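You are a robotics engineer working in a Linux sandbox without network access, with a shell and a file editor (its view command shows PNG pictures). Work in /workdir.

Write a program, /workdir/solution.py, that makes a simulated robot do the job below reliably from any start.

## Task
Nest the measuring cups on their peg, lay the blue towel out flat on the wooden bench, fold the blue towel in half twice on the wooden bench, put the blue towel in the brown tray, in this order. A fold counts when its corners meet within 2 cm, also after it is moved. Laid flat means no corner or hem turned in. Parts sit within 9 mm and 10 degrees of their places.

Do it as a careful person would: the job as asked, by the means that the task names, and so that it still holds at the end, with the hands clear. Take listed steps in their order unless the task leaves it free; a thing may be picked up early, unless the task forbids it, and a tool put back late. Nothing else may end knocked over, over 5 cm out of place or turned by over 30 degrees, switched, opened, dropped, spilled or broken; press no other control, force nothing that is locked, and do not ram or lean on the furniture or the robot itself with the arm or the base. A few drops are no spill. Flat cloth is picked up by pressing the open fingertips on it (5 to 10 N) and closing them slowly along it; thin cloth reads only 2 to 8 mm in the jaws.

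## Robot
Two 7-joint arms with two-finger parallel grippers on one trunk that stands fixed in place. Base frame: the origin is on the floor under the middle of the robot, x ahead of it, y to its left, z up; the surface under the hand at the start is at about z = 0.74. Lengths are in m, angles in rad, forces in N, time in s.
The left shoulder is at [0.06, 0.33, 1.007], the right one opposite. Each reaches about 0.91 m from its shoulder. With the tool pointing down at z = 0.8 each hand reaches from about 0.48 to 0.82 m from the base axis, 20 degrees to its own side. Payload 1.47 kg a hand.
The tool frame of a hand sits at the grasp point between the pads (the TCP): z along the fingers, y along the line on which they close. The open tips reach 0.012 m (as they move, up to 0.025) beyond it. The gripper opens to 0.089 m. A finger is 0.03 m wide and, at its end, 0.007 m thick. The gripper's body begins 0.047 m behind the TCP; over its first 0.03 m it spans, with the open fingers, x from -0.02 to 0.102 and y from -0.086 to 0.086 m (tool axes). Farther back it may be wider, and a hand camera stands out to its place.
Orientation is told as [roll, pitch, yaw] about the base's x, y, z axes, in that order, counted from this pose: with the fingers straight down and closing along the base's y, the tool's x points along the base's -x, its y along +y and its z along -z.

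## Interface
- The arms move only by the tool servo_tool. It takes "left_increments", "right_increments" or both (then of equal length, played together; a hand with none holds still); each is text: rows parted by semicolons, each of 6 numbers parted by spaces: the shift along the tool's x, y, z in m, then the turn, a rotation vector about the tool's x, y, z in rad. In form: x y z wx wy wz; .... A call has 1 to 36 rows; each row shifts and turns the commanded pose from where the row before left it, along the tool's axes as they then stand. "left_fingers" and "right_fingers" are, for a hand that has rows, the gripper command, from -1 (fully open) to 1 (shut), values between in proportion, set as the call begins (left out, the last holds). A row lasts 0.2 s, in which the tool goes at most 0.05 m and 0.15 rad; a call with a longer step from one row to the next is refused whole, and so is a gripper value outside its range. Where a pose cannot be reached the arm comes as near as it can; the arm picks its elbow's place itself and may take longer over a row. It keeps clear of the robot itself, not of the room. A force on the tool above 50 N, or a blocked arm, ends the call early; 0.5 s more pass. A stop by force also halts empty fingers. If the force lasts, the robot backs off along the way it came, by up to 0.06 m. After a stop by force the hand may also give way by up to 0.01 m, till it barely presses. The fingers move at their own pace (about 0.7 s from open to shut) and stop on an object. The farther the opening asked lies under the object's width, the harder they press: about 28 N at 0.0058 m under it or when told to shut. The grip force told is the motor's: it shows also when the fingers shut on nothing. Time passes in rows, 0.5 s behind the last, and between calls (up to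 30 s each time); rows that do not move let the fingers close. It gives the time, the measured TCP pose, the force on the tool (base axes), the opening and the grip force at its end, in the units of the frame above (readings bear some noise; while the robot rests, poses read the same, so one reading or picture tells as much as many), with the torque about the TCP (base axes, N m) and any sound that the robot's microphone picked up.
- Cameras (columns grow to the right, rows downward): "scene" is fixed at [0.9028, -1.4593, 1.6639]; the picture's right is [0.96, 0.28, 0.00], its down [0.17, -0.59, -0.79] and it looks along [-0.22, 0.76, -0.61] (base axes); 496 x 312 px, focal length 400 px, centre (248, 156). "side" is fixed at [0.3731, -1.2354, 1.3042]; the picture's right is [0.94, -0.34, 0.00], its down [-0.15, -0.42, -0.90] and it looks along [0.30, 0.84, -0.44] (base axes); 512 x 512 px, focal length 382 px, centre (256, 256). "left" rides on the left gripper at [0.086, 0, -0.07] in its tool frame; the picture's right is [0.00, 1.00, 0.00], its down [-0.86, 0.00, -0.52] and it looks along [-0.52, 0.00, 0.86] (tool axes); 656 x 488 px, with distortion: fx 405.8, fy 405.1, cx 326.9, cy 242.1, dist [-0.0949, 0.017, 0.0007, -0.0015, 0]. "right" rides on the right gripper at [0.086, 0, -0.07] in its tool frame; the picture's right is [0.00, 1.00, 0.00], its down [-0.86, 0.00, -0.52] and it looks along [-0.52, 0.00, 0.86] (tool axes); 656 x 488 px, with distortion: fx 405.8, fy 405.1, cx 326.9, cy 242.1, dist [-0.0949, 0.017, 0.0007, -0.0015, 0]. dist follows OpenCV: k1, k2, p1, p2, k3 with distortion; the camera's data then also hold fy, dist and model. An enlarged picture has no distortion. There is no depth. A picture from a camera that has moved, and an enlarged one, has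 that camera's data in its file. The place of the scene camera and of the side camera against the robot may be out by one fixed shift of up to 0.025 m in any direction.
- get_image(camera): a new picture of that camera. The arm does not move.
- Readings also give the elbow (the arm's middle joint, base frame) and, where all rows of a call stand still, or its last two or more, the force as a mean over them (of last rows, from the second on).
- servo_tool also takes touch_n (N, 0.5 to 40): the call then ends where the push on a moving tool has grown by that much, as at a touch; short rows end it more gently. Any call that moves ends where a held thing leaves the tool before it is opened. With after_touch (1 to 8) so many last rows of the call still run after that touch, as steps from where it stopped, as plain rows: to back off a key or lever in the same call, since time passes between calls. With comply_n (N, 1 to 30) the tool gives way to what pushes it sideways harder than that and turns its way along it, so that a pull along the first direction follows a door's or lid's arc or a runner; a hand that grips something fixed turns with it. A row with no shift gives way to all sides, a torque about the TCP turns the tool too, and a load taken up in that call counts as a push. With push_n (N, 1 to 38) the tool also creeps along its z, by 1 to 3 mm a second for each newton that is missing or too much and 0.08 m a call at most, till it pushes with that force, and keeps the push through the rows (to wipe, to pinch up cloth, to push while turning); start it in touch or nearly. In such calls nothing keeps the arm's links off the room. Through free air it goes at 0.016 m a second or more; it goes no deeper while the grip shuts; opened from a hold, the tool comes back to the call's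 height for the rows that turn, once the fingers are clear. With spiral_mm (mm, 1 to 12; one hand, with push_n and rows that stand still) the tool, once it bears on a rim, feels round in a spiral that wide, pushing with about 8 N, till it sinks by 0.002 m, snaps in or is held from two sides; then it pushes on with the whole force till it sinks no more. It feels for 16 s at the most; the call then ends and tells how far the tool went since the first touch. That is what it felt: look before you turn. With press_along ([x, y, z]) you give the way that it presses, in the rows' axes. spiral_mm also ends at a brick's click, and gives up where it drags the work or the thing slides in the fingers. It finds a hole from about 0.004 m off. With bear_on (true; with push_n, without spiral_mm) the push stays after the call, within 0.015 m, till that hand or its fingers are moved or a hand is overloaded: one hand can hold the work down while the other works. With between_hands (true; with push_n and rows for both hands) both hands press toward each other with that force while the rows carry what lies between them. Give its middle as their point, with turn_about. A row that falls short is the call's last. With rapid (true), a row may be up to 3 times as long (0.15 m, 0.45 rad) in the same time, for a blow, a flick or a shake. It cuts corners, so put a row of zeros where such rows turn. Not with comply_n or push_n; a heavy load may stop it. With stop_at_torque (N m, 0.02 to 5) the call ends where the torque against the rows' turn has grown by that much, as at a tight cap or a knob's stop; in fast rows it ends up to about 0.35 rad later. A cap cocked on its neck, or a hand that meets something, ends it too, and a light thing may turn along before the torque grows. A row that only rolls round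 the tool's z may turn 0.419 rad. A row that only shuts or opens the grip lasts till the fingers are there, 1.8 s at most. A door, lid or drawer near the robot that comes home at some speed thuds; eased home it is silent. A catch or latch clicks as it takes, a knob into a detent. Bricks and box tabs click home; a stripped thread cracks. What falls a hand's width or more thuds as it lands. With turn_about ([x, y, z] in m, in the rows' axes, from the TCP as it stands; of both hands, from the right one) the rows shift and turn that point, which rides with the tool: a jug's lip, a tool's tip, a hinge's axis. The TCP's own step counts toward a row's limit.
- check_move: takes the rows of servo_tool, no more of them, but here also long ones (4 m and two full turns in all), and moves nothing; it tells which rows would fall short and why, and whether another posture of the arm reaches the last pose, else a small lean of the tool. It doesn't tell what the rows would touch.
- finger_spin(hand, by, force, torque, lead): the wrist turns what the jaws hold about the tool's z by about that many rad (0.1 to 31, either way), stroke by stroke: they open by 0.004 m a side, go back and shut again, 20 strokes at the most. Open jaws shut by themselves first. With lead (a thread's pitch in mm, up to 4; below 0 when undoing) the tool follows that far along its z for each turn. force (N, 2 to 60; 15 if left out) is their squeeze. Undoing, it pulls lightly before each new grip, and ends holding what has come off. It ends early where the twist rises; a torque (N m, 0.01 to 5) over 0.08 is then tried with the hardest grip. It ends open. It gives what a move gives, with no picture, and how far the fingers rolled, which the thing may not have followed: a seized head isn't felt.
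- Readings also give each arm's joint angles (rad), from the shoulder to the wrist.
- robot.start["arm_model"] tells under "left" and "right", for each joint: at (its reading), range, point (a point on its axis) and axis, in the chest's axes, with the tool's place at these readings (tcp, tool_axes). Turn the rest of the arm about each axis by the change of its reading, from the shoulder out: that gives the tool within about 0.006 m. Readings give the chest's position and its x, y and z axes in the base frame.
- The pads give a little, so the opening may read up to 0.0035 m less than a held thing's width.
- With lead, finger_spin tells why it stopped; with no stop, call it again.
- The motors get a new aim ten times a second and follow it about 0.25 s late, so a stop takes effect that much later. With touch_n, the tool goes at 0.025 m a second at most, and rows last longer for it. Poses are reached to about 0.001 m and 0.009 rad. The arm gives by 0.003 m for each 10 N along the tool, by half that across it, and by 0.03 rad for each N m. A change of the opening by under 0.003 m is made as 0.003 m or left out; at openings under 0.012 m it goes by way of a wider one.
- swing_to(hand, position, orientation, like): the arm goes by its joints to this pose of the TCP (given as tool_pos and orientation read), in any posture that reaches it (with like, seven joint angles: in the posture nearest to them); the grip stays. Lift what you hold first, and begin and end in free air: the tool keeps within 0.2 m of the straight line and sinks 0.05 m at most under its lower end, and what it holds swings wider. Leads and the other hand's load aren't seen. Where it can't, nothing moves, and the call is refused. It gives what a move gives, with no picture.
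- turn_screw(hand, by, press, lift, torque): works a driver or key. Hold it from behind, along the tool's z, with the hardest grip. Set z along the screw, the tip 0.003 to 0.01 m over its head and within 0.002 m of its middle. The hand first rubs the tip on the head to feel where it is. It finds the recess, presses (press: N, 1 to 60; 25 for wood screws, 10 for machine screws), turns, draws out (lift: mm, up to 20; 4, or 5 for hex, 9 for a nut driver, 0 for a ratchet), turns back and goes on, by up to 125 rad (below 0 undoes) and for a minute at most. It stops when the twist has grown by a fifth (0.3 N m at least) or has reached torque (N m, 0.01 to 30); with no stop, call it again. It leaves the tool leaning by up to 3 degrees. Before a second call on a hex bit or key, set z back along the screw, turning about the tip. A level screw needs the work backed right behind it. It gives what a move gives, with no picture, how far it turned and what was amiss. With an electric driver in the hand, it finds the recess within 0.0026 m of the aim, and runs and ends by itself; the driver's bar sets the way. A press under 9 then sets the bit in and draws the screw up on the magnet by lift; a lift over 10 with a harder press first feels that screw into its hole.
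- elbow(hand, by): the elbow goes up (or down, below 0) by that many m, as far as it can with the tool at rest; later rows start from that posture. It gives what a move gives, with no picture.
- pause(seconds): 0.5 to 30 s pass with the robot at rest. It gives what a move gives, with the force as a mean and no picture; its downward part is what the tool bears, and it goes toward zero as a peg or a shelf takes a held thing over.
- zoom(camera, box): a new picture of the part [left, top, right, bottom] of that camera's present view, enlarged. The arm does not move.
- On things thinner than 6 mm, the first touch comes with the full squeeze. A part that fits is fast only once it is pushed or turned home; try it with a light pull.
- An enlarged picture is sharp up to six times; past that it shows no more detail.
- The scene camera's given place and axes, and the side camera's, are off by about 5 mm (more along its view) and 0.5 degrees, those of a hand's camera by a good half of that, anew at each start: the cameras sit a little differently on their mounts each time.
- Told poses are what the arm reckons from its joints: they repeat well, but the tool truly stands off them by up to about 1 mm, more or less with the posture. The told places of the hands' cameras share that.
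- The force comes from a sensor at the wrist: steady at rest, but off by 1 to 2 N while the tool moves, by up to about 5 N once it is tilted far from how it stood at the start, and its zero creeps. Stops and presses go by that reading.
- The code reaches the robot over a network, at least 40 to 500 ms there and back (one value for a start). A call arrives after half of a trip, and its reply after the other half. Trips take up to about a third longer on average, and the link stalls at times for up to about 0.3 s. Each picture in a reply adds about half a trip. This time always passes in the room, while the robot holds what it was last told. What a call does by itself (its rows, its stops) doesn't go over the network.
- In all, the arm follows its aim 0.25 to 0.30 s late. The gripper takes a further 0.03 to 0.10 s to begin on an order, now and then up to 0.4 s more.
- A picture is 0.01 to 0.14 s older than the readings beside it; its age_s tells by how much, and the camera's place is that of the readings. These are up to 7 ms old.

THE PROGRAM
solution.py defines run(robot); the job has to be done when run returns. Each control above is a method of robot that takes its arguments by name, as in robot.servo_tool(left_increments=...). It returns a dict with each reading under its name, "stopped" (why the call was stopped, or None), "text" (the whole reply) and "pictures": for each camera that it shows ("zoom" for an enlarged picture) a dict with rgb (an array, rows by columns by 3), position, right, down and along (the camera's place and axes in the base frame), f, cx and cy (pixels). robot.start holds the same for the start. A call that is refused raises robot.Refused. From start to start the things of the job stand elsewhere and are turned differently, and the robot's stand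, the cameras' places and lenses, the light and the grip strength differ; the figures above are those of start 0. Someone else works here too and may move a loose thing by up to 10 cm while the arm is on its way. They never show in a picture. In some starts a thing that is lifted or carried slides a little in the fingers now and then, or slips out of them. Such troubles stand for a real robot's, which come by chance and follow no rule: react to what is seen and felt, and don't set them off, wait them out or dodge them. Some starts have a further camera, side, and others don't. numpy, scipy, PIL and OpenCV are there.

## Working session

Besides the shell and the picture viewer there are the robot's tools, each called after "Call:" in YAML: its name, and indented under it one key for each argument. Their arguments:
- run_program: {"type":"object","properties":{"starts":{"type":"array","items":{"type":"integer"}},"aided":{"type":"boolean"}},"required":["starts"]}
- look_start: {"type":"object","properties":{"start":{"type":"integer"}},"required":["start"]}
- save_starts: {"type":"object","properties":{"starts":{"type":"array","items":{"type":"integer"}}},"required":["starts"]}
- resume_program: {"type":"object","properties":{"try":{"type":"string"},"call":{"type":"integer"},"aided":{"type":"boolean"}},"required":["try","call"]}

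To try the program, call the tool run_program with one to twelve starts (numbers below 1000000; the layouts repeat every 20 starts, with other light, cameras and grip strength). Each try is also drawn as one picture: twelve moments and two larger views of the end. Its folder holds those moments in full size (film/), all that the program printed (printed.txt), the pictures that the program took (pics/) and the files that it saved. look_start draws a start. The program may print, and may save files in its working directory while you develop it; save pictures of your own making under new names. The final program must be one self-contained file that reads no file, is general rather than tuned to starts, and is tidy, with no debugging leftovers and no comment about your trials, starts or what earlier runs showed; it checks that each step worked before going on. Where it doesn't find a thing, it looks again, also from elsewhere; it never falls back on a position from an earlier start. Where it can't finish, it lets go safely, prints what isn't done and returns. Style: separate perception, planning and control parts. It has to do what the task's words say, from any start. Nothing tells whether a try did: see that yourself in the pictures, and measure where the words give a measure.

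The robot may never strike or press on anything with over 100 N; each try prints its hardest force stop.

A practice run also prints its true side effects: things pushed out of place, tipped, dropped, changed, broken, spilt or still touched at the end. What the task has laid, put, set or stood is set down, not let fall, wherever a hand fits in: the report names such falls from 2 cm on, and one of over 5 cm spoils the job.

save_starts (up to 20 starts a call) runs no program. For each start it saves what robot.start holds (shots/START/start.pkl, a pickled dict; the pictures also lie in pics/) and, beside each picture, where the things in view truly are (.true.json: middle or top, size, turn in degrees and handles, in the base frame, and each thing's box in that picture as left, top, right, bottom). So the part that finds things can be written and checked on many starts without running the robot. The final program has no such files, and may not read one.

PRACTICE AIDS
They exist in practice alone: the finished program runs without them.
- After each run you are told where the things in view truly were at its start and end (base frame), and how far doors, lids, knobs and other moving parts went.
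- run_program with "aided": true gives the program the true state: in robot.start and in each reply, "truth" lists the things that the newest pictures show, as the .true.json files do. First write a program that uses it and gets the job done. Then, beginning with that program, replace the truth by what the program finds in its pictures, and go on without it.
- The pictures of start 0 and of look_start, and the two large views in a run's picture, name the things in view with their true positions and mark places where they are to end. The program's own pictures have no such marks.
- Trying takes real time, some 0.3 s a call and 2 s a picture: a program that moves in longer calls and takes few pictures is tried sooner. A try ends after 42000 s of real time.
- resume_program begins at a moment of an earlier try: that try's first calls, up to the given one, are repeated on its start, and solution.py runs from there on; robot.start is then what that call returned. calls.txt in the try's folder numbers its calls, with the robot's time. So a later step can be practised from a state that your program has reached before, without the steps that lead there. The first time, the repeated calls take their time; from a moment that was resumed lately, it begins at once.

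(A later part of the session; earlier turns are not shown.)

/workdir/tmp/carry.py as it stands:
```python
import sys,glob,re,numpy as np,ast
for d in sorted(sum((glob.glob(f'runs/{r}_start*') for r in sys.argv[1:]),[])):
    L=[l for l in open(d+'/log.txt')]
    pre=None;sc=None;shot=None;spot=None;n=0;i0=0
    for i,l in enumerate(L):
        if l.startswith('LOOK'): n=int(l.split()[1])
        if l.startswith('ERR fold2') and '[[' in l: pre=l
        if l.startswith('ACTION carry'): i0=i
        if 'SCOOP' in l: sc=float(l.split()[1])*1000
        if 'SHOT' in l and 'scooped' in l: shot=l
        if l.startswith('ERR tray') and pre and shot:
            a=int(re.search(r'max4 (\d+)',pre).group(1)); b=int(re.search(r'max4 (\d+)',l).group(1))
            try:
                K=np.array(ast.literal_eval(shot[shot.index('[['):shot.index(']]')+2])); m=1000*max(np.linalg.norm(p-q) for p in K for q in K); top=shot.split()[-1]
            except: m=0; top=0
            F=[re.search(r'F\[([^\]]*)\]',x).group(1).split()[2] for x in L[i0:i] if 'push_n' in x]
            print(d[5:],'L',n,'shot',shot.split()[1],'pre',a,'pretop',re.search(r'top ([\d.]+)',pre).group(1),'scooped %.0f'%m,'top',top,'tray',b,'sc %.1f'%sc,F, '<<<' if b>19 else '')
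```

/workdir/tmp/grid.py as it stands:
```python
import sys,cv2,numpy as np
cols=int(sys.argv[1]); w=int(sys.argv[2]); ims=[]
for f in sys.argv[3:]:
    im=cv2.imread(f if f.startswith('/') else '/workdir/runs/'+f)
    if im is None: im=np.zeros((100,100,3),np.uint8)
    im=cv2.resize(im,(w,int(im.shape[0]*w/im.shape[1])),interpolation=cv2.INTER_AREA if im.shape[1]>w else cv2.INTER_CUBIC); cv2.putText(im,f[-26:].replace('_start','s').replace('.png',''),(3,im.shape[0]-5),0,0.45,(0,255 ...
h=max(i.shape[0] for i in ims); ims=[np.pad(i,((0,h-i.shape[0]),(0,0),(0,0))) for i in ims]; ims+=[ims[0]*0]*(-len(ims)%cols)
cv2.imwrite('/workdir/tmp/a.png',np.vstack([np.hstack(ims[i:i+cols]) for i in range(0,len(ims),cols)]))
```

```bash
cd /workdir; sed -i "s/sc=None;shot/sc=0;shot/" tmp/carry.py; python3 tmp/carry.py 038 039 040 041 042
```

```text
038_start26 L 27 shot 29 pre 29 pretop 0.772 scooped 29 top 0.779 tray 22 sc 0.0 ['4.3', '5.4', '3.5', '7.4'] <<<
038_start28 L 27 shot 29 pre 32 pretop 0.764 scooped 31 top 0.777 tray 32 sc 0.0 ['5.2', '5.4', '3.8', '5.3'] <<<
038_start33 L 30 shot 29 pre 11 pretop 0.761 scooped 11 top 0.775 tray 8 sc 0.0 ['3.2', '3.2', '0.7', '8.9'] 
038_start38 L 29 shot 29 pre 208 pretop 0.773 scooped 207 top 0.776 tray 205 sc 0.0 ['3.9', '4.2', '3.4', '3.3'] <<<
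039_start40 L 10 shot 3 pre 21 pretop 0.77 scooped 21 top 0.777 tray 19 sc 4.5 ['4.4', '5.2', '3.', '4.'] 
039_start41 L 11 shot 3 pre 16 pretop 0.763 scooped 17 top 0.778 tray 12 sc 4.3 ['4.5', '4.2', '3.3', '4.4'] 
039_start42 L 9 shot 3 pre 14 pretop 0.762 scooped 14 top 0.777 tray 10 sc 4.5 ['5.3', '5.2', '3.9', '3.5'] 
039_start43 L 8 shot 3 pre 13 pretop 0.754 scooped 13 top 0.775 tray 7 sc 3.7 ['4.2', '4.9', '3.1', '7.6'] 
039_start44 L 10 shot 3 pre 10 pretop 0.755 scooped 11 top 0.776 tray 7 sc 6.0 ['4.', '4.4', '2.9', '3.1'] 
039_start45 L 9 shot 3 pre 36 pretop 0.766 scooped 36 top 0.777 tray 42 sc 4.3 ['4.1', '4.9', '3.1', '3.1'] <<<
039_start46 L 11 shot 3 pre 11 pretop 0.755 scooped 11 top 0.776 tray 7 sc 5.9 ['4.', '3.6', '2.2', '3.9'] 
039_start47 L 8 shot 3 pre 23 pretop 0.765 scooped 23 top 0.777 tray 18 sc 4.3 ['5.2', '5.3', '4.1', '4.8'] 
039_start48 L 9 shot 3 pre 18 pretop 0.757 scooped 18 top 0.777 tray 12 sc 4.8 ['4.1', '3.', '1.5', '3.'] 
039_start50 L 12 shot 3 pre 12 pretop 0.754 scooped 12 top 0.779 tray 8 sc 4.8 ['4.8', '4.4', '3.7', '3.'] 
039_start51 L 11 shot 3 pre 9 pretop 0.754 scooped 9 top 0.778 tray 7 sc 4.8 ['4.1', '4.7', '3.8', '2.7'] 
041_start52 L 58 shot 5 pre 19 pretop 0.768 scooped 19 top 0.777 tray 16 sc 5.5 ['4.4', '5.2', '4.2', '3.3'] 
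041_start53 L 17 shot 3 pre 16 pretop 0.759 scooped 15 top 0.777 tray 12 sc 4.4 ['4.6', '4.5', '4.3', '2.9'] 
041_start54 L 62 shot 5 pre 32 pretop 0.761 scooped 33 top 0.777 tray 30 sc 6.4 ['5.2', '4.8', '4.5', '3.4'] <<<
041_start55 L 31 shot 5 pre 19 pretop 0.762 scooped 18 top 0.777 tray 17 sc 5.3 ['4.3', '4.2', '3.5', '2.9'] 
041_start56 L 33 shot 7 pre 20 pretop 0.761 scooped 20 top 0.778 tray 22 sc 4.1 ['4.4', '4.5', '4.1', '5.1'] <<<
041_start57 L 15 shot 3 pre 51 pretop 0.762 scooped 51 top 0.776 tray 13 sc 5.6 ['5.', '5.9', '4.1', '2.9'] 
041_start58 L 24 shot 4 pre 12 pretop 0.756 scooped 12 top 0.776 tray 5 sc 6.0 ['4.3', '5.1', '4.1', '4.1'] 
041_start59 L 13 shot 3 pre 12 pretop 0.753 scooped 10 top 0.778 tray 10 sc 12.4 ['4.6', '5.2', '3.7', '5.1'] 
041_start59 L 14 shot 4 pre 12 pretop 0.753 scooped 24 top 0.794 tray 31 sc 3.2 ['3.9', '4.3', '3.8', '2.9'] <<<
041_start59 L 38 shot 9 pre 14 pretop 0.755 scooped 14 top 0.778 tray 11 sc 4.4 ['3.8', '3.4', '3.5', '2.6'] 
041_start60 L 11 shot 3 pre 10 pretop 0.756 scooped 10 top 0.777 tray 5 sc 4.3 ['4.3', '4.1', '3.9', '3.2'] 
041_start61 L 13 shot 3 pre 12 pretop 0.761 scooped 12 top 0.775 tray 9 sc 5.2 ['4.2', '4.9', '4.5', '4.1'] 
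041_start63 L 16 shot 3 pre 23 pretop 0.763 scooped 23 top 0.776 tray 18 sc 5.6 ['4.4', '4.6', '3.5', '3.5'] 
042_start65 L 73 shot 5 pre 10 pretop 0.755 scooped 10 top 0.777 tray 7 sc 4.5 ['0.5', '3.5', '3.7', '3.1', '2.9'] 
042_start66 L 25 shot 3 pre 14 pretop 0.758 scooped 14 top 0.774 tray 75 sc 2.8 ['4.5', '4.9', '4.1', '9.3'] <<<
042_start66 L 48 shot 6 pre 12 pretop 0.757 scooped 17 top 0.783 tray 36 sc 4.4 ['4.6', '4.6', '4.7', '3.7'] <<<
042_start66 L 120 shot 13 pre 16 pretop 0.759 scooped 17 top 0.785 tray 28 sc 4.4 ['4.', '5.2', '3.4', '5.'] <<<
042_start68 L 64 shot 5 pre 17 pretop 0.758 scooped 16 top 0.777 tray 14 sc 5.5 ['4.2', '4.5', '3.4', '3.2'] 
042_start69 L 25 shot 5 pre 16 pretop 0.758 scooped 16 top 0.781 tray 10 sc 4.4 ['4.4', '4.9', '2.9', '2.9'] 
042_start70 L 45 shot 5 pre 11 pretop 0.758 scooped 19 top 0.78 tray 35 sc 3.7 ['3.4', '4.2', '3.1', '8.2'] <<<
042_start70 L 62 shot 8 pre 8 pretop 0.759 scooped 13 top 0.785 tray 42 sc 4.4 ['3.4', '3.8', '2.', '3.'] <<<
042_start70 L 74 shot 11 pre 11 pretop 0.76 scooped 13 top 0.775 tray 10 sc 4.4 ['4.', '3.9', '2.1', '5.1'] 
042_start71 L 29 shot 3 pre 15 pretop 0.766 scooped 14 top 0.766 tray 14 sc 2.4 ['4.4', '4.8', '3.5', '7.7'] 
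042_start72 L 80 shot 9 pre 52 pretop 0.773 scooped 46 top 0.778 tray 35 sc 4.4 ['3.5', '4.3', '2.7', '4.1'] <<<
042_start72 L 95 shot 12 pre 58 pretop 0.769 scooped 59 top 0.779 tray 25 sc 4.4 ['4.9', '5.1', '3.3', '3.1'] <<<
042_start73 L 20 shot 5 pre 12 pretop 0.764 scooped 13 top 0.779 tray 7 sc 4.7 ['4.5', '4.2', '3.5', '3.3'] 
042_start74 L 68 shot 7 pre 26 pretop 0.771 scooped 25 top 0.778 tray 16 sc 4.9 ['3.9', '4.8', '3.1', '4.2'] 
042_start75 L 50 shot 9 pre 12 pretop 0.759 scooped 12 top 0.779 tray 6 sc 4.3 ['3.6', '4.1', '4.5', '3.8'] 
```

```bash
cd /workdir; python3 tmp/grid.py 3 460 042_start66/shot_03.png 042_start66/shot_06.png 042_start66/shot_13.png 042_start70/shot_05.png 042_start70/shot_08.png 041_start59/shot_04.png 042_start70/shot_11.png 042_start69/shot_05.png 042_start71/shot_03.png 039_start41/shot_03.png 039_start43/shot_03.png 039_start46/shot_03.png 042_start75/shot_09.png 042_start73/shot_05.png 041_start59/shot_03.png
```

```text
(no output)
```

View /workdir/tmp/a.png

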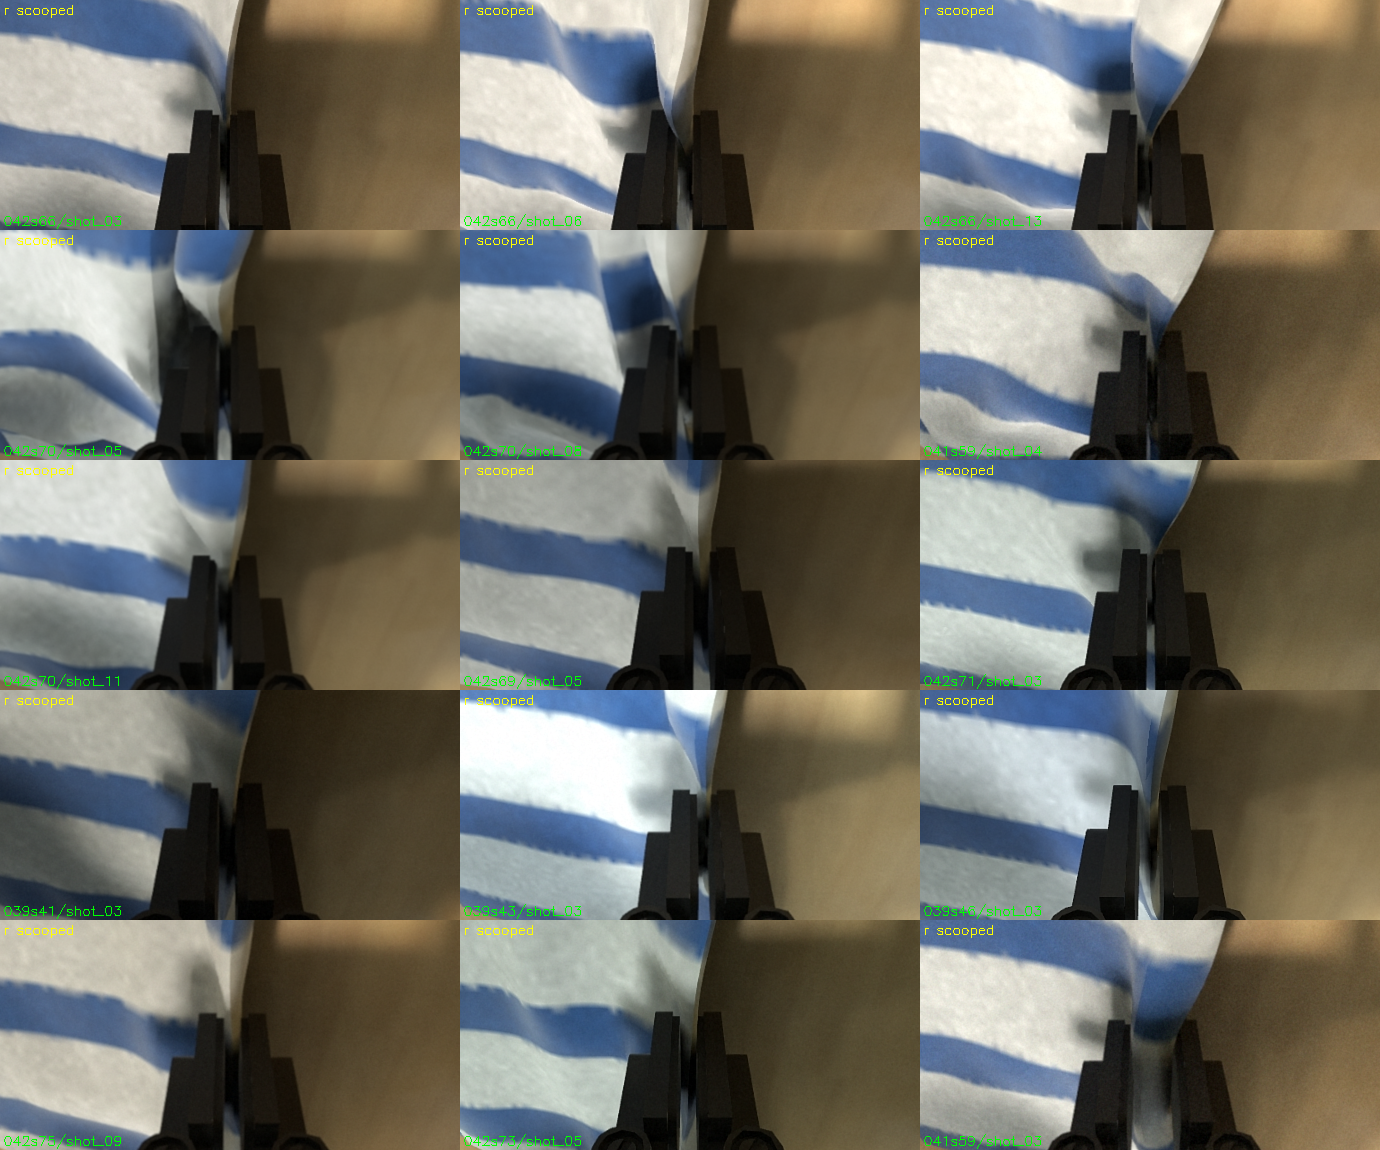

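```bash
cd /workdir; python3 tmp/f2.py 039 040 041 042 | cut -c1-250
```

```text
(0,1,2,3) 9 039s51:10 tray 7 z0 [0,16,0,0] cl [4.4] [4.8] hang [[21,1,1],[-5,-5,1],[-6,-2,0],[-11,8,11]] end [[3,5,0],[-2,-2,1],[-5,-1,2],[4,-2,4]]
(0,1,2,3) 11 042s70:73 tray 10 z0 [0,16,1,0] cl [4.1] [5.6] hang [[9,-1,0],[-4,-6,2],[-4,-4,0],[-2,11,10]] end [[4,-3,0],[-3,-2,2],[-6,2,3],[5,3,5]]
(0,1,2,3) 12 042s73:19 tray 7 z0 [0,11,4,0] cl [4.7] [4.3] hang [[9,1,4],[-2,-1,4],[-2,1,0],[-7,1,19]] end [[4,-1,0],[-3,2,0],[-6,1,2],[5,-3,4]]
(0,1,2,3) 14 039s42:8 tray 10 z0 [0,20,0,0] cl [3.9] [4.5] hang [[16,6,6],[1,-7,7],[-1,-3,0],[-15,4,13]] end [[1,4,0],[-4,-1,3],[-5,-2,5],[9,0,8]]
(0,1,2,3) 16 039s41:10 tray 12 z0 [0,18,1,0] cl [4.3] [4.3] hang [[13,-17,14],[-12,2,15],[3,10,0],[-4,7,16]] end [[6,-2,0],[1,-2,2],[-9,4,3],[2,-1,3]]
(0,1,2,3) 16 041s53:16 tray 12 z0 [0,13,4,0] cl [4.0] [4.0] hang [[10,-9,3],[7,16,0],[-5,-5,2],[-13,-1,13]] end [[6,-3,0],[-7,2,2],[-4,1,3],[5,0,12]]
(0,1,2,3) 18 039s48:8 tray 12 z0 [0,8,0,0] cl [4.4] [4.0] hang [[14,-8,3],[13,2,0],[-12,0,3],[-14,5,11]] end [[9,-5,0],[-6,4,1],[-5,1,3],[2,-1,5]]
(0,1,2,3) 19 041s52:57 tray 16 z0 [0,0,0,4] cl [4.4] [4.4] hang [[13,4,2],[16,4,0],[-12,-3,5],[-16,-6,20]] end [[9,-3,0],[-8,6,0],[-3,-2,5],[4,-2,10]]
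(0,1,2,3) 19 042s70:29 tray - z0 [0,12,5,0] cl [3.7] [4.4] hang [[19,0,9],[0,5,0],[-8,-1,6],[-11,-4,22]] end [[4,3,0],[-8,1,1],[-7,1,6],[10,-4,5]]
(0,1,2,3) 20 041s56:32 tray 22 z0 [1,12,3,7] cl [4.8] [4.4] hang [[18,-13,5],[8,3,0],[0,2,1],[-26,8,15]] end [[6,-7,0],[-6,3,2],[-7,1,4],[7,4,17]]
(0,1,2,3) 20 042s66:96 tray - z0 [3,14,1,0] cl [4.0] [4.4] hang [[12,-5,4],[4,9,0],[-11,-7,4],[-5,3,14]] end [[9,-7,0],[-4,2,2],[-4,-5,5],[-1,10,5]]
(0,1,2,3) 20 042s67:24 tray - z0 [3,0,0,6] cl [4.4] [4.4] hang [[25,-6,1],[10,-2,0],[-15,-6,1],[-21,16,12]] end [[4,-3,0],[-5,-2,0],[-6,-5,7],[8,9,5]]
(0,1,2,3) 21 039s40:9 tray 19 z0 [0,10,1,0] cl [4.7] [7.5] hang [[25,5,13],[-4,-8,18],[-5,-3,0],[-17,4,23]] end [[6,-1,0],[7,-3,2],[-15,2,0],[3,2,4]]
(0,1,2,3) 21 042s68:29 tray - z0 [0,7,0,0] cl [4.5] [4.7] hang [[11,2,15],[1,-1,0],[-7,1,0],[-5,-2,26]] end [[10,-2,0],[-10,2,4],[-9,2,5],[11,-2,2]]
(0,1,2,3) 22 042s74:26 tray - z0 [5,15,3,0] cl [4.1] [4.3] hang [[20,-7,15],[0,9,3],[-2,1,0],[-17,-3,25]] end [[9,-4,0],[-9,4,8],[-9,1,11],[10,-2,16]]
(0,1,2,3) 23 039s47:7 tray 18 z0 [0,19,3,0] cl [4.0] [4.3] hang [[17,-9,1],[4,-3,0],[-7,0,0],[-14,12,5]] end [[8,-6,0],[-4,0,0],[-1,-6,8],[-2,11,11]]
(0,1,2,3) 23 041s63:15 tray 18 z0 [1,8,0,0] cl [4.1] [4.1] hang [[8,-3,7],[8,13,0],[-8,-7,2],[-9,-4,17]] end [[9,-4,0],[-9,9,6],[-6,-3,6],[5,-3,5]]
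(0,1,2,3) 25 042s72:25 tray - z0 [0,0,0,0] cl [3.7] [4.4] hang [[21,8,4],[18,0,0],[-23,-10,4],[-17,2,20]] end [[2,-1,0],[-8,-4,0],[-8,-5,9],[12,9,5]]
(0,1,2,3) 25 042s73:8 tray - z0 [0,5,0,0] cl [4.3] [4.0] hang [[16,-1,16],[3,4,3],[-3,6,0],[-17,-8,33]] end [[10,-4,1],[-9,2,2],[-12,5,3],[12,-3,3]]
(0,1,2,3) 25 042s75:8 tray - z0 [0,9,0,0] cl [4.0] [4.0] hang [[10,-1,9],[-4,3,1],[-7,-1,0],[1,-1,26]] end [[5,-3,0],[-10,4,10],[-9,0,14],[14,-2,4]]
(0,1,2,3) 26 042s72:56 tray - z0 [0,0,0,0] cl [3.7] [4.1] hang [[12,-3,4],[0,-2,0],[-9,-1,1],[-2,7,13]] end [[7,-8,0],[-8,-3,0],[-6,-6,5],[7,17,5]]
(0,1,2,3) 27 042s67:9 tray - z0 [0,3,0,6] cl [4.0] [4.4] hang [[11,2,9],[3,2,2],[0,-2,0],[-13,-2,28]] end [[4,1,0],[-8,1,4],[-10,-1,6],[15,-2,16]]
(0,1,2,3) 34 042s66:130 tray - z0 [3,8,0,7] cl [5.2] [4.4] hang [[24,-6,1],[2,12,0],[0,-11,2],[-26,6,13]] end [[6,-9,0],[0,-2,8],[0,-8,12],[-7,20,12]]
(0,1,2,3) 35 042s72:32 tray - z0 [0,2,0,0] cl [4.4] [4.1] hang [[5,4,1],[2,-7,0],[-3,-5,0],[-5,7,13]] end [[0,-6,0],[-6,-8,2],[-7,-8,4],[12,21,6]]
(0,1,2,3) 52 042s72:79 tray 35 z0 [0,0,0,0] cl [3.7] [4.4] hang [[11,-3,5],[9,-3,0],[-9,-5,7],[-12,12,17]] end [[4,-17,0],[-8,-12,0],[-6,-5,14],[9,33,14]]
(0,1,2,3) 53 041s56:19 tray - z0 [0,9,1,7] cl [4.1] [6.8,6.5,6.0] hang [[12,-8,36],[-3,-4,37],[11,3,0],[-20,11,47]] end [[12,-10,0],[10,-1,13],[-36,12,0],[14,-2,12]]
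(1,0,3,2) 8 042s70:61 tray 42 z0 [0,2,0,0] cl [3.7] [4.4] hang [[12,3,6],[8,-2,0],[-9,-2,6],[-13,0,13]] end [[3,3,0],[-3,0,2],[0,-2,3],[-1,-1,6]]
(1,0,3,2) 10 039s44:9 tray 7 z0 [1,0,10,0] cl [4.0] [4.4] hang [[12,1,8],[8,-2,0],[-1,9,3],[-20,-8,11]] end [[4,5,0],[0,-4,1],[-3,2,2],[-1,-3,6]]
(1,0,3,2) 10 041s60:10 tray 5 z0 [0,0,4,0] cl [4.3] [5.3] hang [[16,-1,6],[6,-4,0],[0,6,0],[-23,-1,14]] end [[5,4,0],[-1,-2,2],[-4,2,3],[1,-4,3]]
(1,0,3,2) 11 039s46:10 tray 7 z0 [0,0,8,0] cl [4.4] [5.6] hang [[9,-4,11],[4,2,0],[0,5,2],[-14,-3,6]] end [[3,5,0],[-1,0,1],[-4,-3,2],[1,-3,5]]
(1,0,3,2) 12 039s50:11 tray 8 z0 [13,0,2,0] cl [4.0] [4.8] hang [[23,-6,11],[-1,-3,0],[-8,3,0],[-14,5,8]] end [[5,4,0],[-3,-1,3],[-4,0,4],[0,-2,9]]
(1,0,3,2) 12 041s58:23 tray 5 z0 [0,0,9,0] cl [4.1] [5.2] hang [[18,-3,9],[4,-9,1],[-3,7,0],[-18,6,10]] end [[7,1,0],[-3,-1,1],[-5,1,1],[-1,-1,5]]
(1,0,3,2) 12 041s59:11 tray 10 z0 [0,3,8,0] cl [4.8] [4.8] hang [[6,2,8],[6,-8,0],[2,10,0],[-14,-4,6]] end [[2,6,0],[0,-2,1],[-2,0,2],[1,-4,6]]
(1,0,3,2) 12 042s66:47 tray 36 z0 [0,0,12,1] cl [6.4] [4.4] hang [[8,-7,11],[8,4,0],[2,7,1],[-17,-4,8]] end [[5,1,2],[-3,5,0],[-4,-1,1],[1,-5,6]]
(1,0,3,2) 13 039s43:7 tray 7 z0 [0,1,12,0] cl [4.0] [4.3] hang [[18,6,4],[5,-5,0],[-10,2,1],[-15,-4,8]] end [[4,8,0],[0,-2,2],[-4,-1,3],[0,-4,4]]
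(1,0,3,2) 14 041s59:37 tray 11 z0 [0,6,8,0] cl [6.0] [4.8] hang [[8,7,5],[2,0,0],[4,-4,4],[-14,-2,5]] end [[1,6,0],[0,1,2],[0,-3,3],[0,-5,9]]
(1,0,3,2) 14 041s62:27 tray - z0 [4,5,1,0] cl [2.8] [4.4] hang [[16,9,7],[3,-4,2],[1,-2,0],[-19,-4,9]] end [[5,7,0],[-2,3,2],[-4,-3,3],[1,-7,5]]
(1,0,3,2) 14 042s66:24 tray 75 z0 [0,1,6,0] cl [4.0] [4.4] hang [[7,1,10],[9,-3,0],[6,8,2],[-20,-6,13]] end [[6,6,0],[-5,-2,0],[-5,2,2],[3,-5,7]]
(1,0,3,2) 16 042s66:119 tray 28 z0 [0,0,0,4] cl [4.0] [4.4] hang [[11,6,12],[10,-4,0],[-9,-1,2],[-13,0,8]] end [[2,8,0],[-2,-4,0],[-3,0,10],[3,-4,10]]
(1,0,3,2) 21 042s74:53 tray - z0 [0,0,0,0] cl [4.1] [4.3] hang [[7,6,6],[15,-6,0],[-5,-5,0],[-18,6,6]] end [[6,-2,0],[-1,-6,2],[-4,-5,9],[-2,13,10]]
(1,0,3,2) 26 042s74:67 tray 16 z0 [0,1,0,0] cl [4.1] [4.9] hang [[12,-3,11],[10,-1,0],[-11,0,5],[-11,5,7]] end [[9,-8,0],[-2,-3,1],[-1,0,13],[-6,11,10]]
(1,0,3,2) 32 041s54:61 tray 30 z0 [0,0,12,0] cl [4.5] [4.5] hang [[8,-2,13],[7,-6,0],[-6,13,2],[-8,-5,10]] end [[1,-4,0],[-3,-10,2],[6,21,4],[-5,-7,3]]
(1,0,3,2) 43 042s64:38 tray - z0 [10,3,8,10] cl [6.3] [7.7,4.6] hang [[30,3,40],[3,5,0],[4,-9,34],[-36,2,43]] end [[10,3,0],[-26,8,4],[5,-3,0],[12,-7,18]]
(1,0,3,2) 51 041s57:14 tray 13 z0 [0,2,9,3] cl [4.3] [4.3] hang [[11,8,8],[8,-3,0],[-5,6,0],[-14,-9,14]] end [[32,17,5],[-12,-5,0],[-14,-5,1],[-6,-7,16]]
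(1,0,3,2) 58 042s72:94 tray 25 z0 [13,3,12,6] cl [3.7] [4.4] hang [[17,-5,13],[-3,-3,0],[4,11,5],[-17,-2,12]] end [[27,25,0],[-13,-17,2],[-8,9,2],[-8,-18,11]]
(1,0,3,2) 334 041s58:17 tray - z0 [0,1,10,0] cl [2.8] [0.0,0.0,0.0] hang None end [[1,-163,2],[3,-167,0],[-3,164,0],[-1,167,1]]
(2,3,0,1) 12 041s61:12 tray 9 z0 [0,0,0,0] cl [4.4] [4.4] hang [[13,-5,5],[11,-6,3],[-14,4,0],[-11,7,9]] end [[5,-1,0],[-5,2,0],[-4,0,4],[5,-1,5]]
(2,3,0,1) 12 042s69:10 tray - z0 [0,0,0,0] cl [4.0] [5.2] hang [[9,0,6],[8,-1,2],[-4,-1,0],[-12,2,16]] end [[4,1,0],[-4,-1,1],[-7,1,5],[5,0,8]]
(2,3,0,1) 15 042s71:28 tray 14 z0 [0,0,2,4] cl [3.6] [4.8] hang [[13,0,4],[7,4,0],[-11,0,1],[-10,-3,18]] end [[2,2,0],[-3,0,2],[-6,1,3],[7,-4,9]]
(2,3,0,1) 15 042s75:21 tray - z0 [3,0,3,10] cl [4.0] [4.3] hang [[18,-8,5],[4,-3,4],[-2,-5,0],[-20,16,16]] end [[6,-1,0],[-5,3,0],[-5,-2,1],[5,0,11]]
(2,3,0,1) 17 042s75:29 tray - z0 [0,0,0,7] cl [3.6] [4.3] hang [[15,0,4],[3,-5,8],[-5,0,0],[-12,6,14]] end [[5,-3,0],[-4,1,0],[-5,-5,1],[3,7,10]]
(2,3,0,1) 19 041s55:30 tray 17 z0 [3,1,3,9] cl [4.5] [4.5] hang [[12,-8,1],[7,1,4],[-4,-6,0],[-15,12,10]] end [[4,-3,0],[-3,6,0],[-4,-3,4],[5,-1,16]]
(2,3,0,1) 25 041s55:22 tray - z0 [4,0,4,12] cl [3.9] [4.5] hang [[25,1,1],[11,-2,3],[-9,-7,0],[-28,7,17]] end [[2,-2,0],[-5,2,0],[-6,-4,4],[9,4,21]]
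(2,3,0,1) 26 041s56:11 tray - z0 [0,7,0,10] cl [4.4] [4.4] hang [[18,3,2],[7,-6,0],[-6,-3,2],[-18,5,15]] end [[6,-5,0],[-1,-3,9],[-5,-1,9],[0,10,21]]
(2,3,0,1) 31 042s66:68 tray - z0 [1,0,0,14] cl [3.6] [4.4] hang [[9,-10,9],[12,-7,8],[-2,-1,0],[-18,18,12]] end [[4,-6,0],[-6,-3,0],[-8,-4,1],[10,11,22]]
(2,3,0,1) 36 039s45:8 tray 42 z0 [0,0,0,20] cl [3.9] [4.3] hang [[18,-1,0],[19,-9,1],[-9,-8,3],[-27,18,20]] end [[6,-9,0],[-5,-7,0],[-5,-6,7],[5,20,22]]
(2,3,0,1) 56 041s59:27 tray - z0 [0,0,0,9] cl [2.8] [3.6] hang [[16,8,9],[4,5,0],[-6,-12,34],[-14,0,52]] end [[-15,9,0],[-24,13,0],[11,-15,5],[26,-6,17]]
(3,2,1,0) 10 042s65:72 tray 7 z0 [0,0,0,0] cl [3.8] [5.1] hang [[6,6,11],[5,1,0],[-7,-3,3],[-5,-3,6]] end [[3,5,0],[0,-2,2],[-2,-1,6],[1,-3,6]]
(3,2,1,0) 11 042s70:44 tray 35 z0 [4,4,0,0] cl [3.7] [11.1,4.4] hang [[22,2,4],[-2,-6,0],[-11,3,5],[-10,0,8]] end [[3,5,0],[-3,0,1],[0,-3,6],[-1,-1,8]]
(3,2,1,0) 12 042s75:49 tray 6 z0 [6,2,0,0] cl [4.0] [4.3] hang [[19,2,9],[3,0,0],[-11,-5,2],[-12,4,9]] end [[7,0,0],[-3,3,2],[-4,-1,4],[-1,-1,6]]
(3,2,1,0) 16 042s69:24 tray 10 z0 [1,0,0,4] cl [4.0] [4.4] hang [[17,0,6],[12,-7,0],[-8,3,0],[-22,5,11]] end [[6,1,0],[-1,-4,2],[-3,1,9],[-3,1,13]]
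(3,2,1,0) 17 042s65:34 tray - z0 [0,0,0,1] cl [3.8] [4.5] hang [[10,0,10],[12,-1,0],[-12,2,3],[-9,-1,13]] end [[4,3,0],[-4,-2,0],[-5,5,14],[3,-7,12]]
(3,2,1,0) 17 042s68:63 tray 14 z0 [12,0,0,4] cl [4.0] [4.5] hang [[28,-7,21],[2,4,0],[-7,8,2],[-21,-4,20]] end [[8,2,0],[-6,2,0],[-6,3,9],[3,-6,10]]
(3,2,1,0) 61 041s54:29 tray - z0 [11,1,0,0] cl [4.5] [7.0,4.5] hang [[25,-5,16],[3,1,0],[-11,4,30],[-18,-1,17]] end [[26,24,0],[-15,-22,3],[3,-1,16],[-15,-2,11]]
(3,2,1,0) 313 041s52:34 tray - z0 [4,0,0,7] cl [2.3] [2.8] hang [[-29,-107,42],[109,74,0],[-32,144,7],[-47,-111,37]] end [[11,-113,0],[70,58,0],[-88,177,6],[7,-121,6]]
```

```bash
cd /workdir; cat dev/exp_cycles.py; cat tmp/cyc.py; python3 tmp/cyc.py 042 73 | cut -c1-200 | head -60
```

```text
def cycles(fold, pair, span, drop, end):
    if drop > 0.18 or FOLDED[1:]: return
    FOLDED.append(1)
    hands, arms, scene, models = fold.hands, fold.arms, fold.scene, fold.models
    r = arms.robot; way = scene.bed.axes[0]; sq = np.pi / 2; ang = scene.bed.angle; gap = scene.over_gap; lane = scene.in_lane
    def S(point, height, across=sq, lean=0.4, d=0.0): return station(models, pair, point, height, span + d, across, -lean * way)
    def truth(tag):
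        r.get_image(camera='scene'); t = r.thing('towel')
        if t and t.get('own_corners'):
            K = np.array(t['own_corners']); o = hands.tips('right'); u = unit(hands.tips('left') - o)[:2]
            log('  X', tag, np.round(np.c_[(K[:, :2] - o[:2]) @ -normal(u), (K[:, :2] - o[:2]) @ u, K[:, 2] - 0.741] * 1000).astype(int).tolist(), arms.opening('left'), arms.opening('right'))
    def plain(h=(0.05, 0.04, 0.03), lean=(0.45, 0.4, 0.35), d=0.0):
        return [S(gap, drop + 0.04, sq, lean[0], d), S(gap, h[0], sq, lean[0], d), S(lane(0.05), h[1], sq, lean[1], d), S(lane(end - 0.03), h[2], sq + ang, lean[2], d), S(lane(end), min(h[2], 0.014 + 0.02 * (lean[2] > 0.5)), sq + ang, lean[2], d)]
    def oblique(a):
        return plain()[:2] + [S(gap + (span / 2 * abs(np.sin(a)) + 0.005) * way, 0.045, sq - a), S(lane(end - 0.09), 0.03, sq - a), S(lane(end - 0.02), 0.025, sq + ang, 0.35), S(lane(end), 0.014, sq + ang, 0.35)]
    V = {'now': (plain(), 0.1), 'low': (plain((0.02, 0.018, 0.016)), 0.1), 'lean': (plain(lean=(0.8, 0.9, 0.9)), 0.1), 'leftfirst': (oblique(0.4), 0.1), 'rightfirst': (oblique(-0.4), 0.1),
         'fast': (plain(), 0.24), 'taut': (plain(d=0.006), 0.1), 'slack': (plain(d=-0.012), 0.1), 'high': (plain((0.11, 0.09, 0.05)), 0.1),
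         'nogap': ([S(lane(0.08), drop + 0.04), S(lane(0.1), drop), S(lane(0.15), 0.8 * drop), S(lane(0.24), 0.35 * drop, sq + ang), S(lane(end + 0.02), 0.014, sq + ang, 0.35)], 0.1)}
    rng = np.random.default_rng(start_no()); home = plain()[0]
    for k in range(1 if type(r._r).__name__ == 'Fake' else 3):
        for name in (['now'] if k == 0 else []) + list(rng.permutation(list(V))):
            st, speed = V[name]
            truth('hang ' + name)
            if not (hands.holds() and hands.run_through(st, speed=speed)): return log('  X lost')
            truth('laid ' + name)
            if not (hands.holds() and hands.run_through([S(lane(end - 0.07), 0.11), S(lane(end - 0.16), drop + 0.04), home], speed=0.16)): return log('  X lost')
            arms.pause(0.8)
FORCE.update({64: 2, 65: 3, 66: 4, 67: 4})
import sys,glob,re,numpy as np,ast
rows=[]
for d in sorted(glob.glob(f'runs/{sys.argv[1]}_start*')):
    cor=None;o=None;hang=None;k=0
    for l in open(d+'/log.txt'):
        if l.startswith('#'): continue
        if 'CORNERS' in l: cor=l
        if 'M before' in l:
            before=[ast.literal_eval(x) for x in re.findall(r'\[[^\]]*\]',l)]; y=before[0]
            near=ast.literal_eval(re.search(r'near (\[.*?\])',cor).group(1)); C=ast.literal_eval(cor[cor.index('[['):cor.index(']]')+2])
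            o=[[k for k in range(4) if (k in near)==a and (y[k]>0)==b] for a,b in((1,0),(0,0),(0,1),(1,1))]; o=[x[0] for x in o]
        if l.startswith('  X') and '[[' in l:
            K=np.array(ast.literal_eval(l[l.index('[['):l.index(']]')+2]))[o]; w=l.split()
            if w[1]=='hang': hang=K
            else:
                k+=1; m=max(np.linalg.norm(a-b) for a in K for b in K)
                rows.append(dict(s=d[-2:],k=k,o=tuple(o),v=w[2],m=m,K=K,hang=hang,z0=[C[i][2] for i in o],op=w[-2:]))
        if 'X lost' in l: print(d,'lost after',k)
if len(sys.argv)>2:
    for r in rows:
        if r['s'] in sys.argv[2:]: print(r['s'],r['k'],r['o'],'%-10s'%r['v'],'%3.0f'%r['m'],str(r['K'].tolist()).replace(', ',','),' hang',str(r['hang'].tolist()).replace(', ',','),*r['op'])
V=sorted({r['v'] for r in rows})
print('%-26s'%'',*['%-12s'%v for v in V])
for s in sorted({(r['o'][0]%2,r['s']) for r in rows}):
    R=[r for r in rows if r['s']==s[1]]
    print('%-26s'%('%s %s %s'%(s[1],''.join(map(str,R[0]['o'])),','.join(map(str,R[0]['z0'])))),*['%-12s'%','.join('%.0f'%r['m'] for r in R if r['v']==v) for v in V])
for t in (0,1):
    for v in V:
        R=[r for r in rows if r['o'][0]%2==t and r['v']==v]
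        if R:
            K=np.array([r['K'] for r in R]); m=np.array([r['m'] for r in R])
            print('type',t,'%-10s'%v,'n',len(R),'med %.0f'%np.median(m),'>20: %d'%(m>20).sum(),'>28: %d'%(m>28).sum(),'L1-L2',np.median(K[:,0]-K[:,1],0),'L3-L2',np.median(K[:,2]-K[:,1],0),'L4-L3',np.median(K[:,3]-K[:,2],0))
73 1 (0, 1, 2, 3) now         48 [[-113,-44,1],[-130,-30,1],[-138,-3,0],[-126,-21,2]]  hang [[8,-29,54],[-5,-15,47],[-20,-14,46],[-32,1,56]] 0.0043 0.0043
73 2 (0, 1, 2, 3) rightfirst  21 [[-117,-36,0],[-134,-26,0],[-136,-27,1],[-126,-25,4]]  hang [[1,-30,53],[-10,-15,45],[-22,3,40],[-21,-5,55]] 0.0043 0.0043
73 3 (0, 1, 2, 3) taut        12 [[-121,-34,0],[-132,-29,1],[-133,-33,2],[-122,-33,5]]  hang [[6,-28,52],[-8,-20,45],[-18,-17,43],[-22,-12,56]] 0.0043 0.0043
73 4 (0, 1, 2, 3) high        20 [[-116,-40,0],[-130,-33,1],[-134,-33,3],[-123,-34,5]]  hang [[2,-28,51],[-12,-22,45],[-23,-23,45],[-29,-17,58]] 0.0043 0.0043
73 5 (0, 1, 2, 3) slack       16 [[-118,-40,0],[-126,-38,1],[-133,-34,2],[-120,-31,5]]  hang [[13,-29,52],[2,-22,45],[-9,-22,44],[-20,-15,56]] 0.0043 0.0043
73 6 (0, 1, 2, 3) leftfirst   17 [[-117,-41,0],[-131,-34,0],[-133,-36,1],[-120,-37,5]]  hang [[10,-23,49],[-6,-23,45],[-12,-18,41],[-24,-9,56]] 0.0043 0.0043
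73 7 (0, 1, 2, 3) lean        18 [[-117,-38,0],[-128,-34,1],[-132,-32,2],[-114,-35,5]]  hang [[6,-28,50],[-7,-22,44],[-17,-21,41],[-30,-18,58]] 0.004 0.004
73 8 (0, 1, 2, 3) fast        19 [[-118,-39,0],[-133,-32,0],[-136,-33,2],[-120,-36,5]]  hang [[2,-28,51],[-9,-26,45],[-20,-23,42],[-30,-20,60]] 0.004 0.004
73 9 (0, 1, 2, 3) now         17 [[-119,-39,0],[-134,-31,0],[-134,-34,2],[-122,-31,5]]  hang [[8,-26,52],[-2,-21,44],[-16,-22,42],[-27,-21,60]] 0.004 0.004
73 10 (0, 1, 2, 3) low         21 [[-121,-34,0],[-136,-30,1],[-136,-34,2],[-118,-39,5]]  hang [[8,-26,52],[-2,-21,44],[-12,-20,42],[-28,-18,60]] 0.004 0.004
73 11 (0, 1, 2, 3) nogap       25 [[-111,-39,0],[-134,-33,0],[-136,-36,2],[-120,-38,3]]  hang [[1,-27,52],[-11,-20,44],[-24,-22,44],[-35,-18,61]] 0.004 0.004
73 12 (0, 1, 2, 3) nogap       26 [[-112,-40,0],[-134,-35,1],[-137,-35,5],[-120,-38,4]]  hang [[8,-26,52],[-1,-20,43],[-17,-21,43],[-25,-20,59]] 0.004 0.004
73 13 (0, 1, 2, 3) high        23 [[-116,-40,0],[-130,-39,2],[-137,-32,3],[-121,-37,4]]  hang [[7,-27,51],[-2,-21,42],[-16,-22,42],[-25,-20,58]] 0.004 0.004
73 14 (0, 1, 2, 3) low         20 [[-123,-32,0],[-136,-32,2],[-135,-36,3],[-117,-38,4]]  hang [[7,-24,51],[-4,-19,42],[-16,-17,41],[-21,-14,56]] 0.004 0.0043
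73 15 (0, 1, 2, 3) leftfirst   19 [[-118,-41,0],[-135,-33,0],[-135,-35,2],[-121,-35,5]]  hang [[5,-28,52],[-7,-22,43],[-20,-24,43],[-20,-15,58]] 0.004 0.0043
73 16 (0, 1, 2, 3) now         19 [[-119,-39,0],[-136,-30,0],[-136,-32,1],[-123,-30,5]]  hang [[8,-30,52],[-4,-19,41],[-18,-22,43],[-19,-13,57]] 0.004 0.004
73 17 (0, 1, 2, 3) fast        18 [[-119,-38,0],[-135,-31,0],[-136,-34,2],[-121,-33,5]]  hang [[12,-29,52],[1,-19,41],[-13,-21,41],[-22,-12,57]] 0.004 0.004
73 18 (0, 1, 2, 3) rightfirst  21 [[-116,-38,0],[-135,-29,0],[-136,-33,1],[-117,-35,4]]  hang [[3,-28,52],[-12,-20,43],[-24,-21,42],[-27,-12,58]] 0.004 0.004
73 19 (0, 1, 2, 3) lean        20 [[-119,-34,0],[-132,-30,1],[-134,-31,2],[-114,-34,4]]  hang [[15,-27,52],[3,-20,42],[-10,-23,41],[-14,-14,57]] 0.004 0.004
73 20 (0, 1, 2, 3) slack       21 [[-114,-45,0],[-133,-36,0],[-134,-38,2],[-115,-39,4]]  hang [[14,-29,54],[1,-27,44],[-6,-25,42],[-14,-25,61]] 0.004 0.004
73 21 (0, 1, 2, 3) taut        20 [[-120,-35,0],[-137,-28,2],[-138,-30,4],[-118,-34,4]]  hang [[15,-30,54],[4,-23,43],[-8,-22,41],[-14,-15,58]] 0.004 0.004
73 22 (0, 1, 2, 3) nogap       26 [[-114,-37,0],[-135,-35,0],[-140,-34,3],[-120,-36,3]]  hang [[11,-30,54],[-2,-23,42],[-15,-25,42],[-17,-23,61]] 0.004 0.004
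73 23 (0, 1, 2, 3) lean        22 [[-119,-36,0],[-133,-34,1],[-135,-33,3],[-113,-37,4]]  hang [[3,-27,53],[-7,-24,43],[-25,-24,42],[-23,-23,61]] 0.004 0.004
73 24 (0, 1, 2, 3) low         23 [[-122,-34,0],[-138,-31,1],[-138,-35,3],[-117,-39,4]]  hang [[14,-28,54],[6,-24,43],[-4,-23,41],[-14,-23,61]] 0.004 0.004
73 25 (0, 1, 2, 3) leftfirst   24 [[-118,-45,1],[-138,-34,2],[-140,-35,4],[-119,-39,4]]  hang [[10,-28,53],[0,-24,42],[-9,-24,41],[-25,-31,64]] 0.004 0.004
73 26 (0, 1, 2, 3) rightfirst  24 [[-120,-35,0],[-139,-29,2],[-141,-30,6],[-118,-36,3]]  hang [[16,-30,55],[6,-22,42],[-6,-25,41],[-20,-35,68]] 0.004 0.004
73 27 (0, 1, 2, 3) high        25 [[-119,-38,0],[-139,-30,2],[-142,-30,4],[-120,-35,4]]  hang [[8,-31,54],[-1,-26,43],[-14,-28,43],[-23,-31,65]] 0.004 0.004
73 28 (0, 1, 2, 3) fast        24 [[-122,-35,0],[-140,-30,2],[-142,-30,4],[-119,-36,3]]  hang [[6,-30,53],[-2,-25,41],[-18,-27,41],[-27,-29,64]] 0.004 0.004
73 29 (0, 1, 2, 3) taut        25 [[-121,-34,0],[-139,-29,3],[-141,-29,5],[-117,-36,4]]  hang [[4,-31,54],[-5,-29,43],[-16,-29,42],[-26,-32,66]] 0.004 0.004
73 30 (0, 1, 2, 3) slack       26 [[-118,-44,1],[-137,-37,2],[-141,-35,3],[-116,-42,4]]  hang [[11,-31,55],[1,-30,45],[-3,-29,43],[-25,-37,71]] 0.004 0.004
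73 31 (0, 1, 2, 3) now         26 [[-122,-37,1],[-140,-31,0],[-143,-28,1],[-119,-37,4]]  hang [[15,-28,54],[2,-25,42],[-6,-24,41],[-24,-36,71]] 0.004 0.004
                           fast         high         lean         leftfirst    low          nogap        now          rightfirst   slack        taut        
67 0123 0,3,0,6            20,25,33     25,26,31     22,27,33     19,24,29     26,27,31     24,29,33     21,22,24,24  24,26,31     22,26,27     24,26,34    
68 0123 0,7,0,0            22,23,23     33,31,24     36,24,23     25,26,25     24,24,25     34,32,23     31,22,38,23  44,22,23     37,39,22     23,22,22    
69 2301 0,0,0,0            7,11,11      12,9,13      10,13,16     12,15,15     8,11,13      12,13,15     9,8,12,13    9,10,14      8,11,13      7,8,10      
70 0123 0,12,5,0           11,15,16     12,13,18     15,15,18     12,14,16     12,18,19     17,24,26     15,13,15,18  15,11,18     13,15,16     13,17,17    
71 2301 0,0,2,4            10,12,14     13,12,15     14,13,16     13,13,14     14,13,17     16,14,15     13,10,12,15  11,15,14     12,11,15     11,13,14    
72 0123 0,0,0,0            34,26,30     50,32,30     30,30,28     29,25,27     37,25,28     30,29,30     61,19,30,21  36,33,36     41,31,34     18,29,29    
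73 0123 0,5,0,0            19,18,24     20,23,25     18,20,22     17,19,24     21,20,23     25,26,26     48,17,19,26  21,21,24     16,21,26     12,20,25    
74 0123 5,15,3,0           17,17,19     15,16,20     14,22,21     16,19,21     14,19,20     14,23,26     13,11,18,19  16,16,21     12,16,20     12,18,21    
75 0123 0,9,0,0            22,25,23     19,22,25     18,22,25     21,23,26     19,20,24     21,23,23     22,19,22,24  22,21,25     19,20,25     17,22,22    
64 1032 10,3,8,10          42,45,44     51,49,49     45,48,45     34,33,38     39,42,43     48,49,51     37,46,44,43  39,43,47     43,42,45     36,44,44    
65 3210 0,0,0,1            16,16,17     13,17,17     17,17,16     16,18,19     22,19,22     27,17,19     14,15,16,19  19,22,18     17,18,16     16,16,18    
66 1032 0,1,6,0            13,14,12     9,12,13      14,13,12     12,12,12     16,13,13     14,19,19     12,13,13,13  21,15,14     11,12,13     18,13,13    
type 0 fast       n 27 med 19 >20: 12 >28: 3 L1-L2 [11.  0. -2.] L3-L2 [-1. -2.  2.] L4-L3 [16.  0.  3.]
type 0 high       n 27 med 20 >20: 13 >28: 6 L1-L2 [11. -1. -2.] L3-L2 [-3.  1.  2.] L4-L3 [17. -1.  2.]
type 0 lean       n 27 med 21 >20: 15 >28: 4 L1-L2 [ 7.  2. -2.] L3-L2 [-1.  0.  2.] L4-L3 [18. -2.  2.]
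type 0 leftfirst  n 27 med 19 >20: 13 >28: 2 L1-L2 [14. -6. -1.] L3-L2 [0. 0. 2.] L4-L3 [16.  1.  2.]
type 0 low        n 27 med 20 >20: 14 >28: 2 L1-L2 [11.  1. -2.] L3-L2 [ 1. -3.  2.] L4-L3 [17.  0.  3.]
type 0 nogap      n 27 med 24 >20: 19 >28: 7 L1-L2 [16. -2. -1.] L3-L2 [-2.  0.  2.] L4-L3 [17.  0.  1.]
type 0 now        n 36 med 19 >20: 16 >28: 5 L1-L2 [10. -1. -2.] L3-L2 [ 0. -1.  2.] L4-L3 [16.  0.  3.]
type 0 rightfirst n 27 med 21 >20: 16 >28: 5 L1-L2 [11.  1. -2.] L3-L2 [-1. -2.  2.] L4-L3 [18. -2.  2.]
type 0 slack      n 27 med 20 >20: 13 >28: 5 L1-L2 [ 9.  1. -2.] L3-L2 [-1. -1.  2.] L4-L3 [17.  0.  1.]
type 0 taut       n 27 med 18 >20: 13 >28: 3 L1-L2 [ 9.  0. -2.] L3-L2 [-1.  0.  2.] L4-L3 [16. -2.  1.]
type 1 fast       n 9 med 16 >20: 3 >28: 3 L1-L2 [10.  4. -1.] L3-L2 [0. 1. 2.] L4-L3 [ 5. -5.  4.]
type 1 high       n 9 med 17 >20: 3 >28: 3 L1-L2 [ 8.  5. -1.] L3-L2 [-2.  3.  1.] L4-L3 [ 6. -3.  4.]
type 1 lean       n 9 med 17 >20: 3 >28: 3 L1-L2 [ 5.  7. -1.] L3-L2 [-1.  5.  2.] L4-L3 [ 9. -7.  1.]
type 1 leftfirst  n 9 med 18 >20: 3 >28: 3 L1-L2 [10.  1. -1.] L3-L2 [-2.  5.  0.] L4-L3 [ 5. -4.  7.]
type 1 low        n 9 med 22 >20: 5 >28: 3 L1-L2 [ 9.  8. -1.] L3-L2 [ 1. -1.  1.] L4-L3 [ 5. -4.  5.]
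type 1 nogap      n 9 med 19 >20: 4 >28: 3 L1-L2 [17.  1.  0.] L3-L2 [-1.  1.  0.] L4-L3 [ 3. -3.  3.]
```

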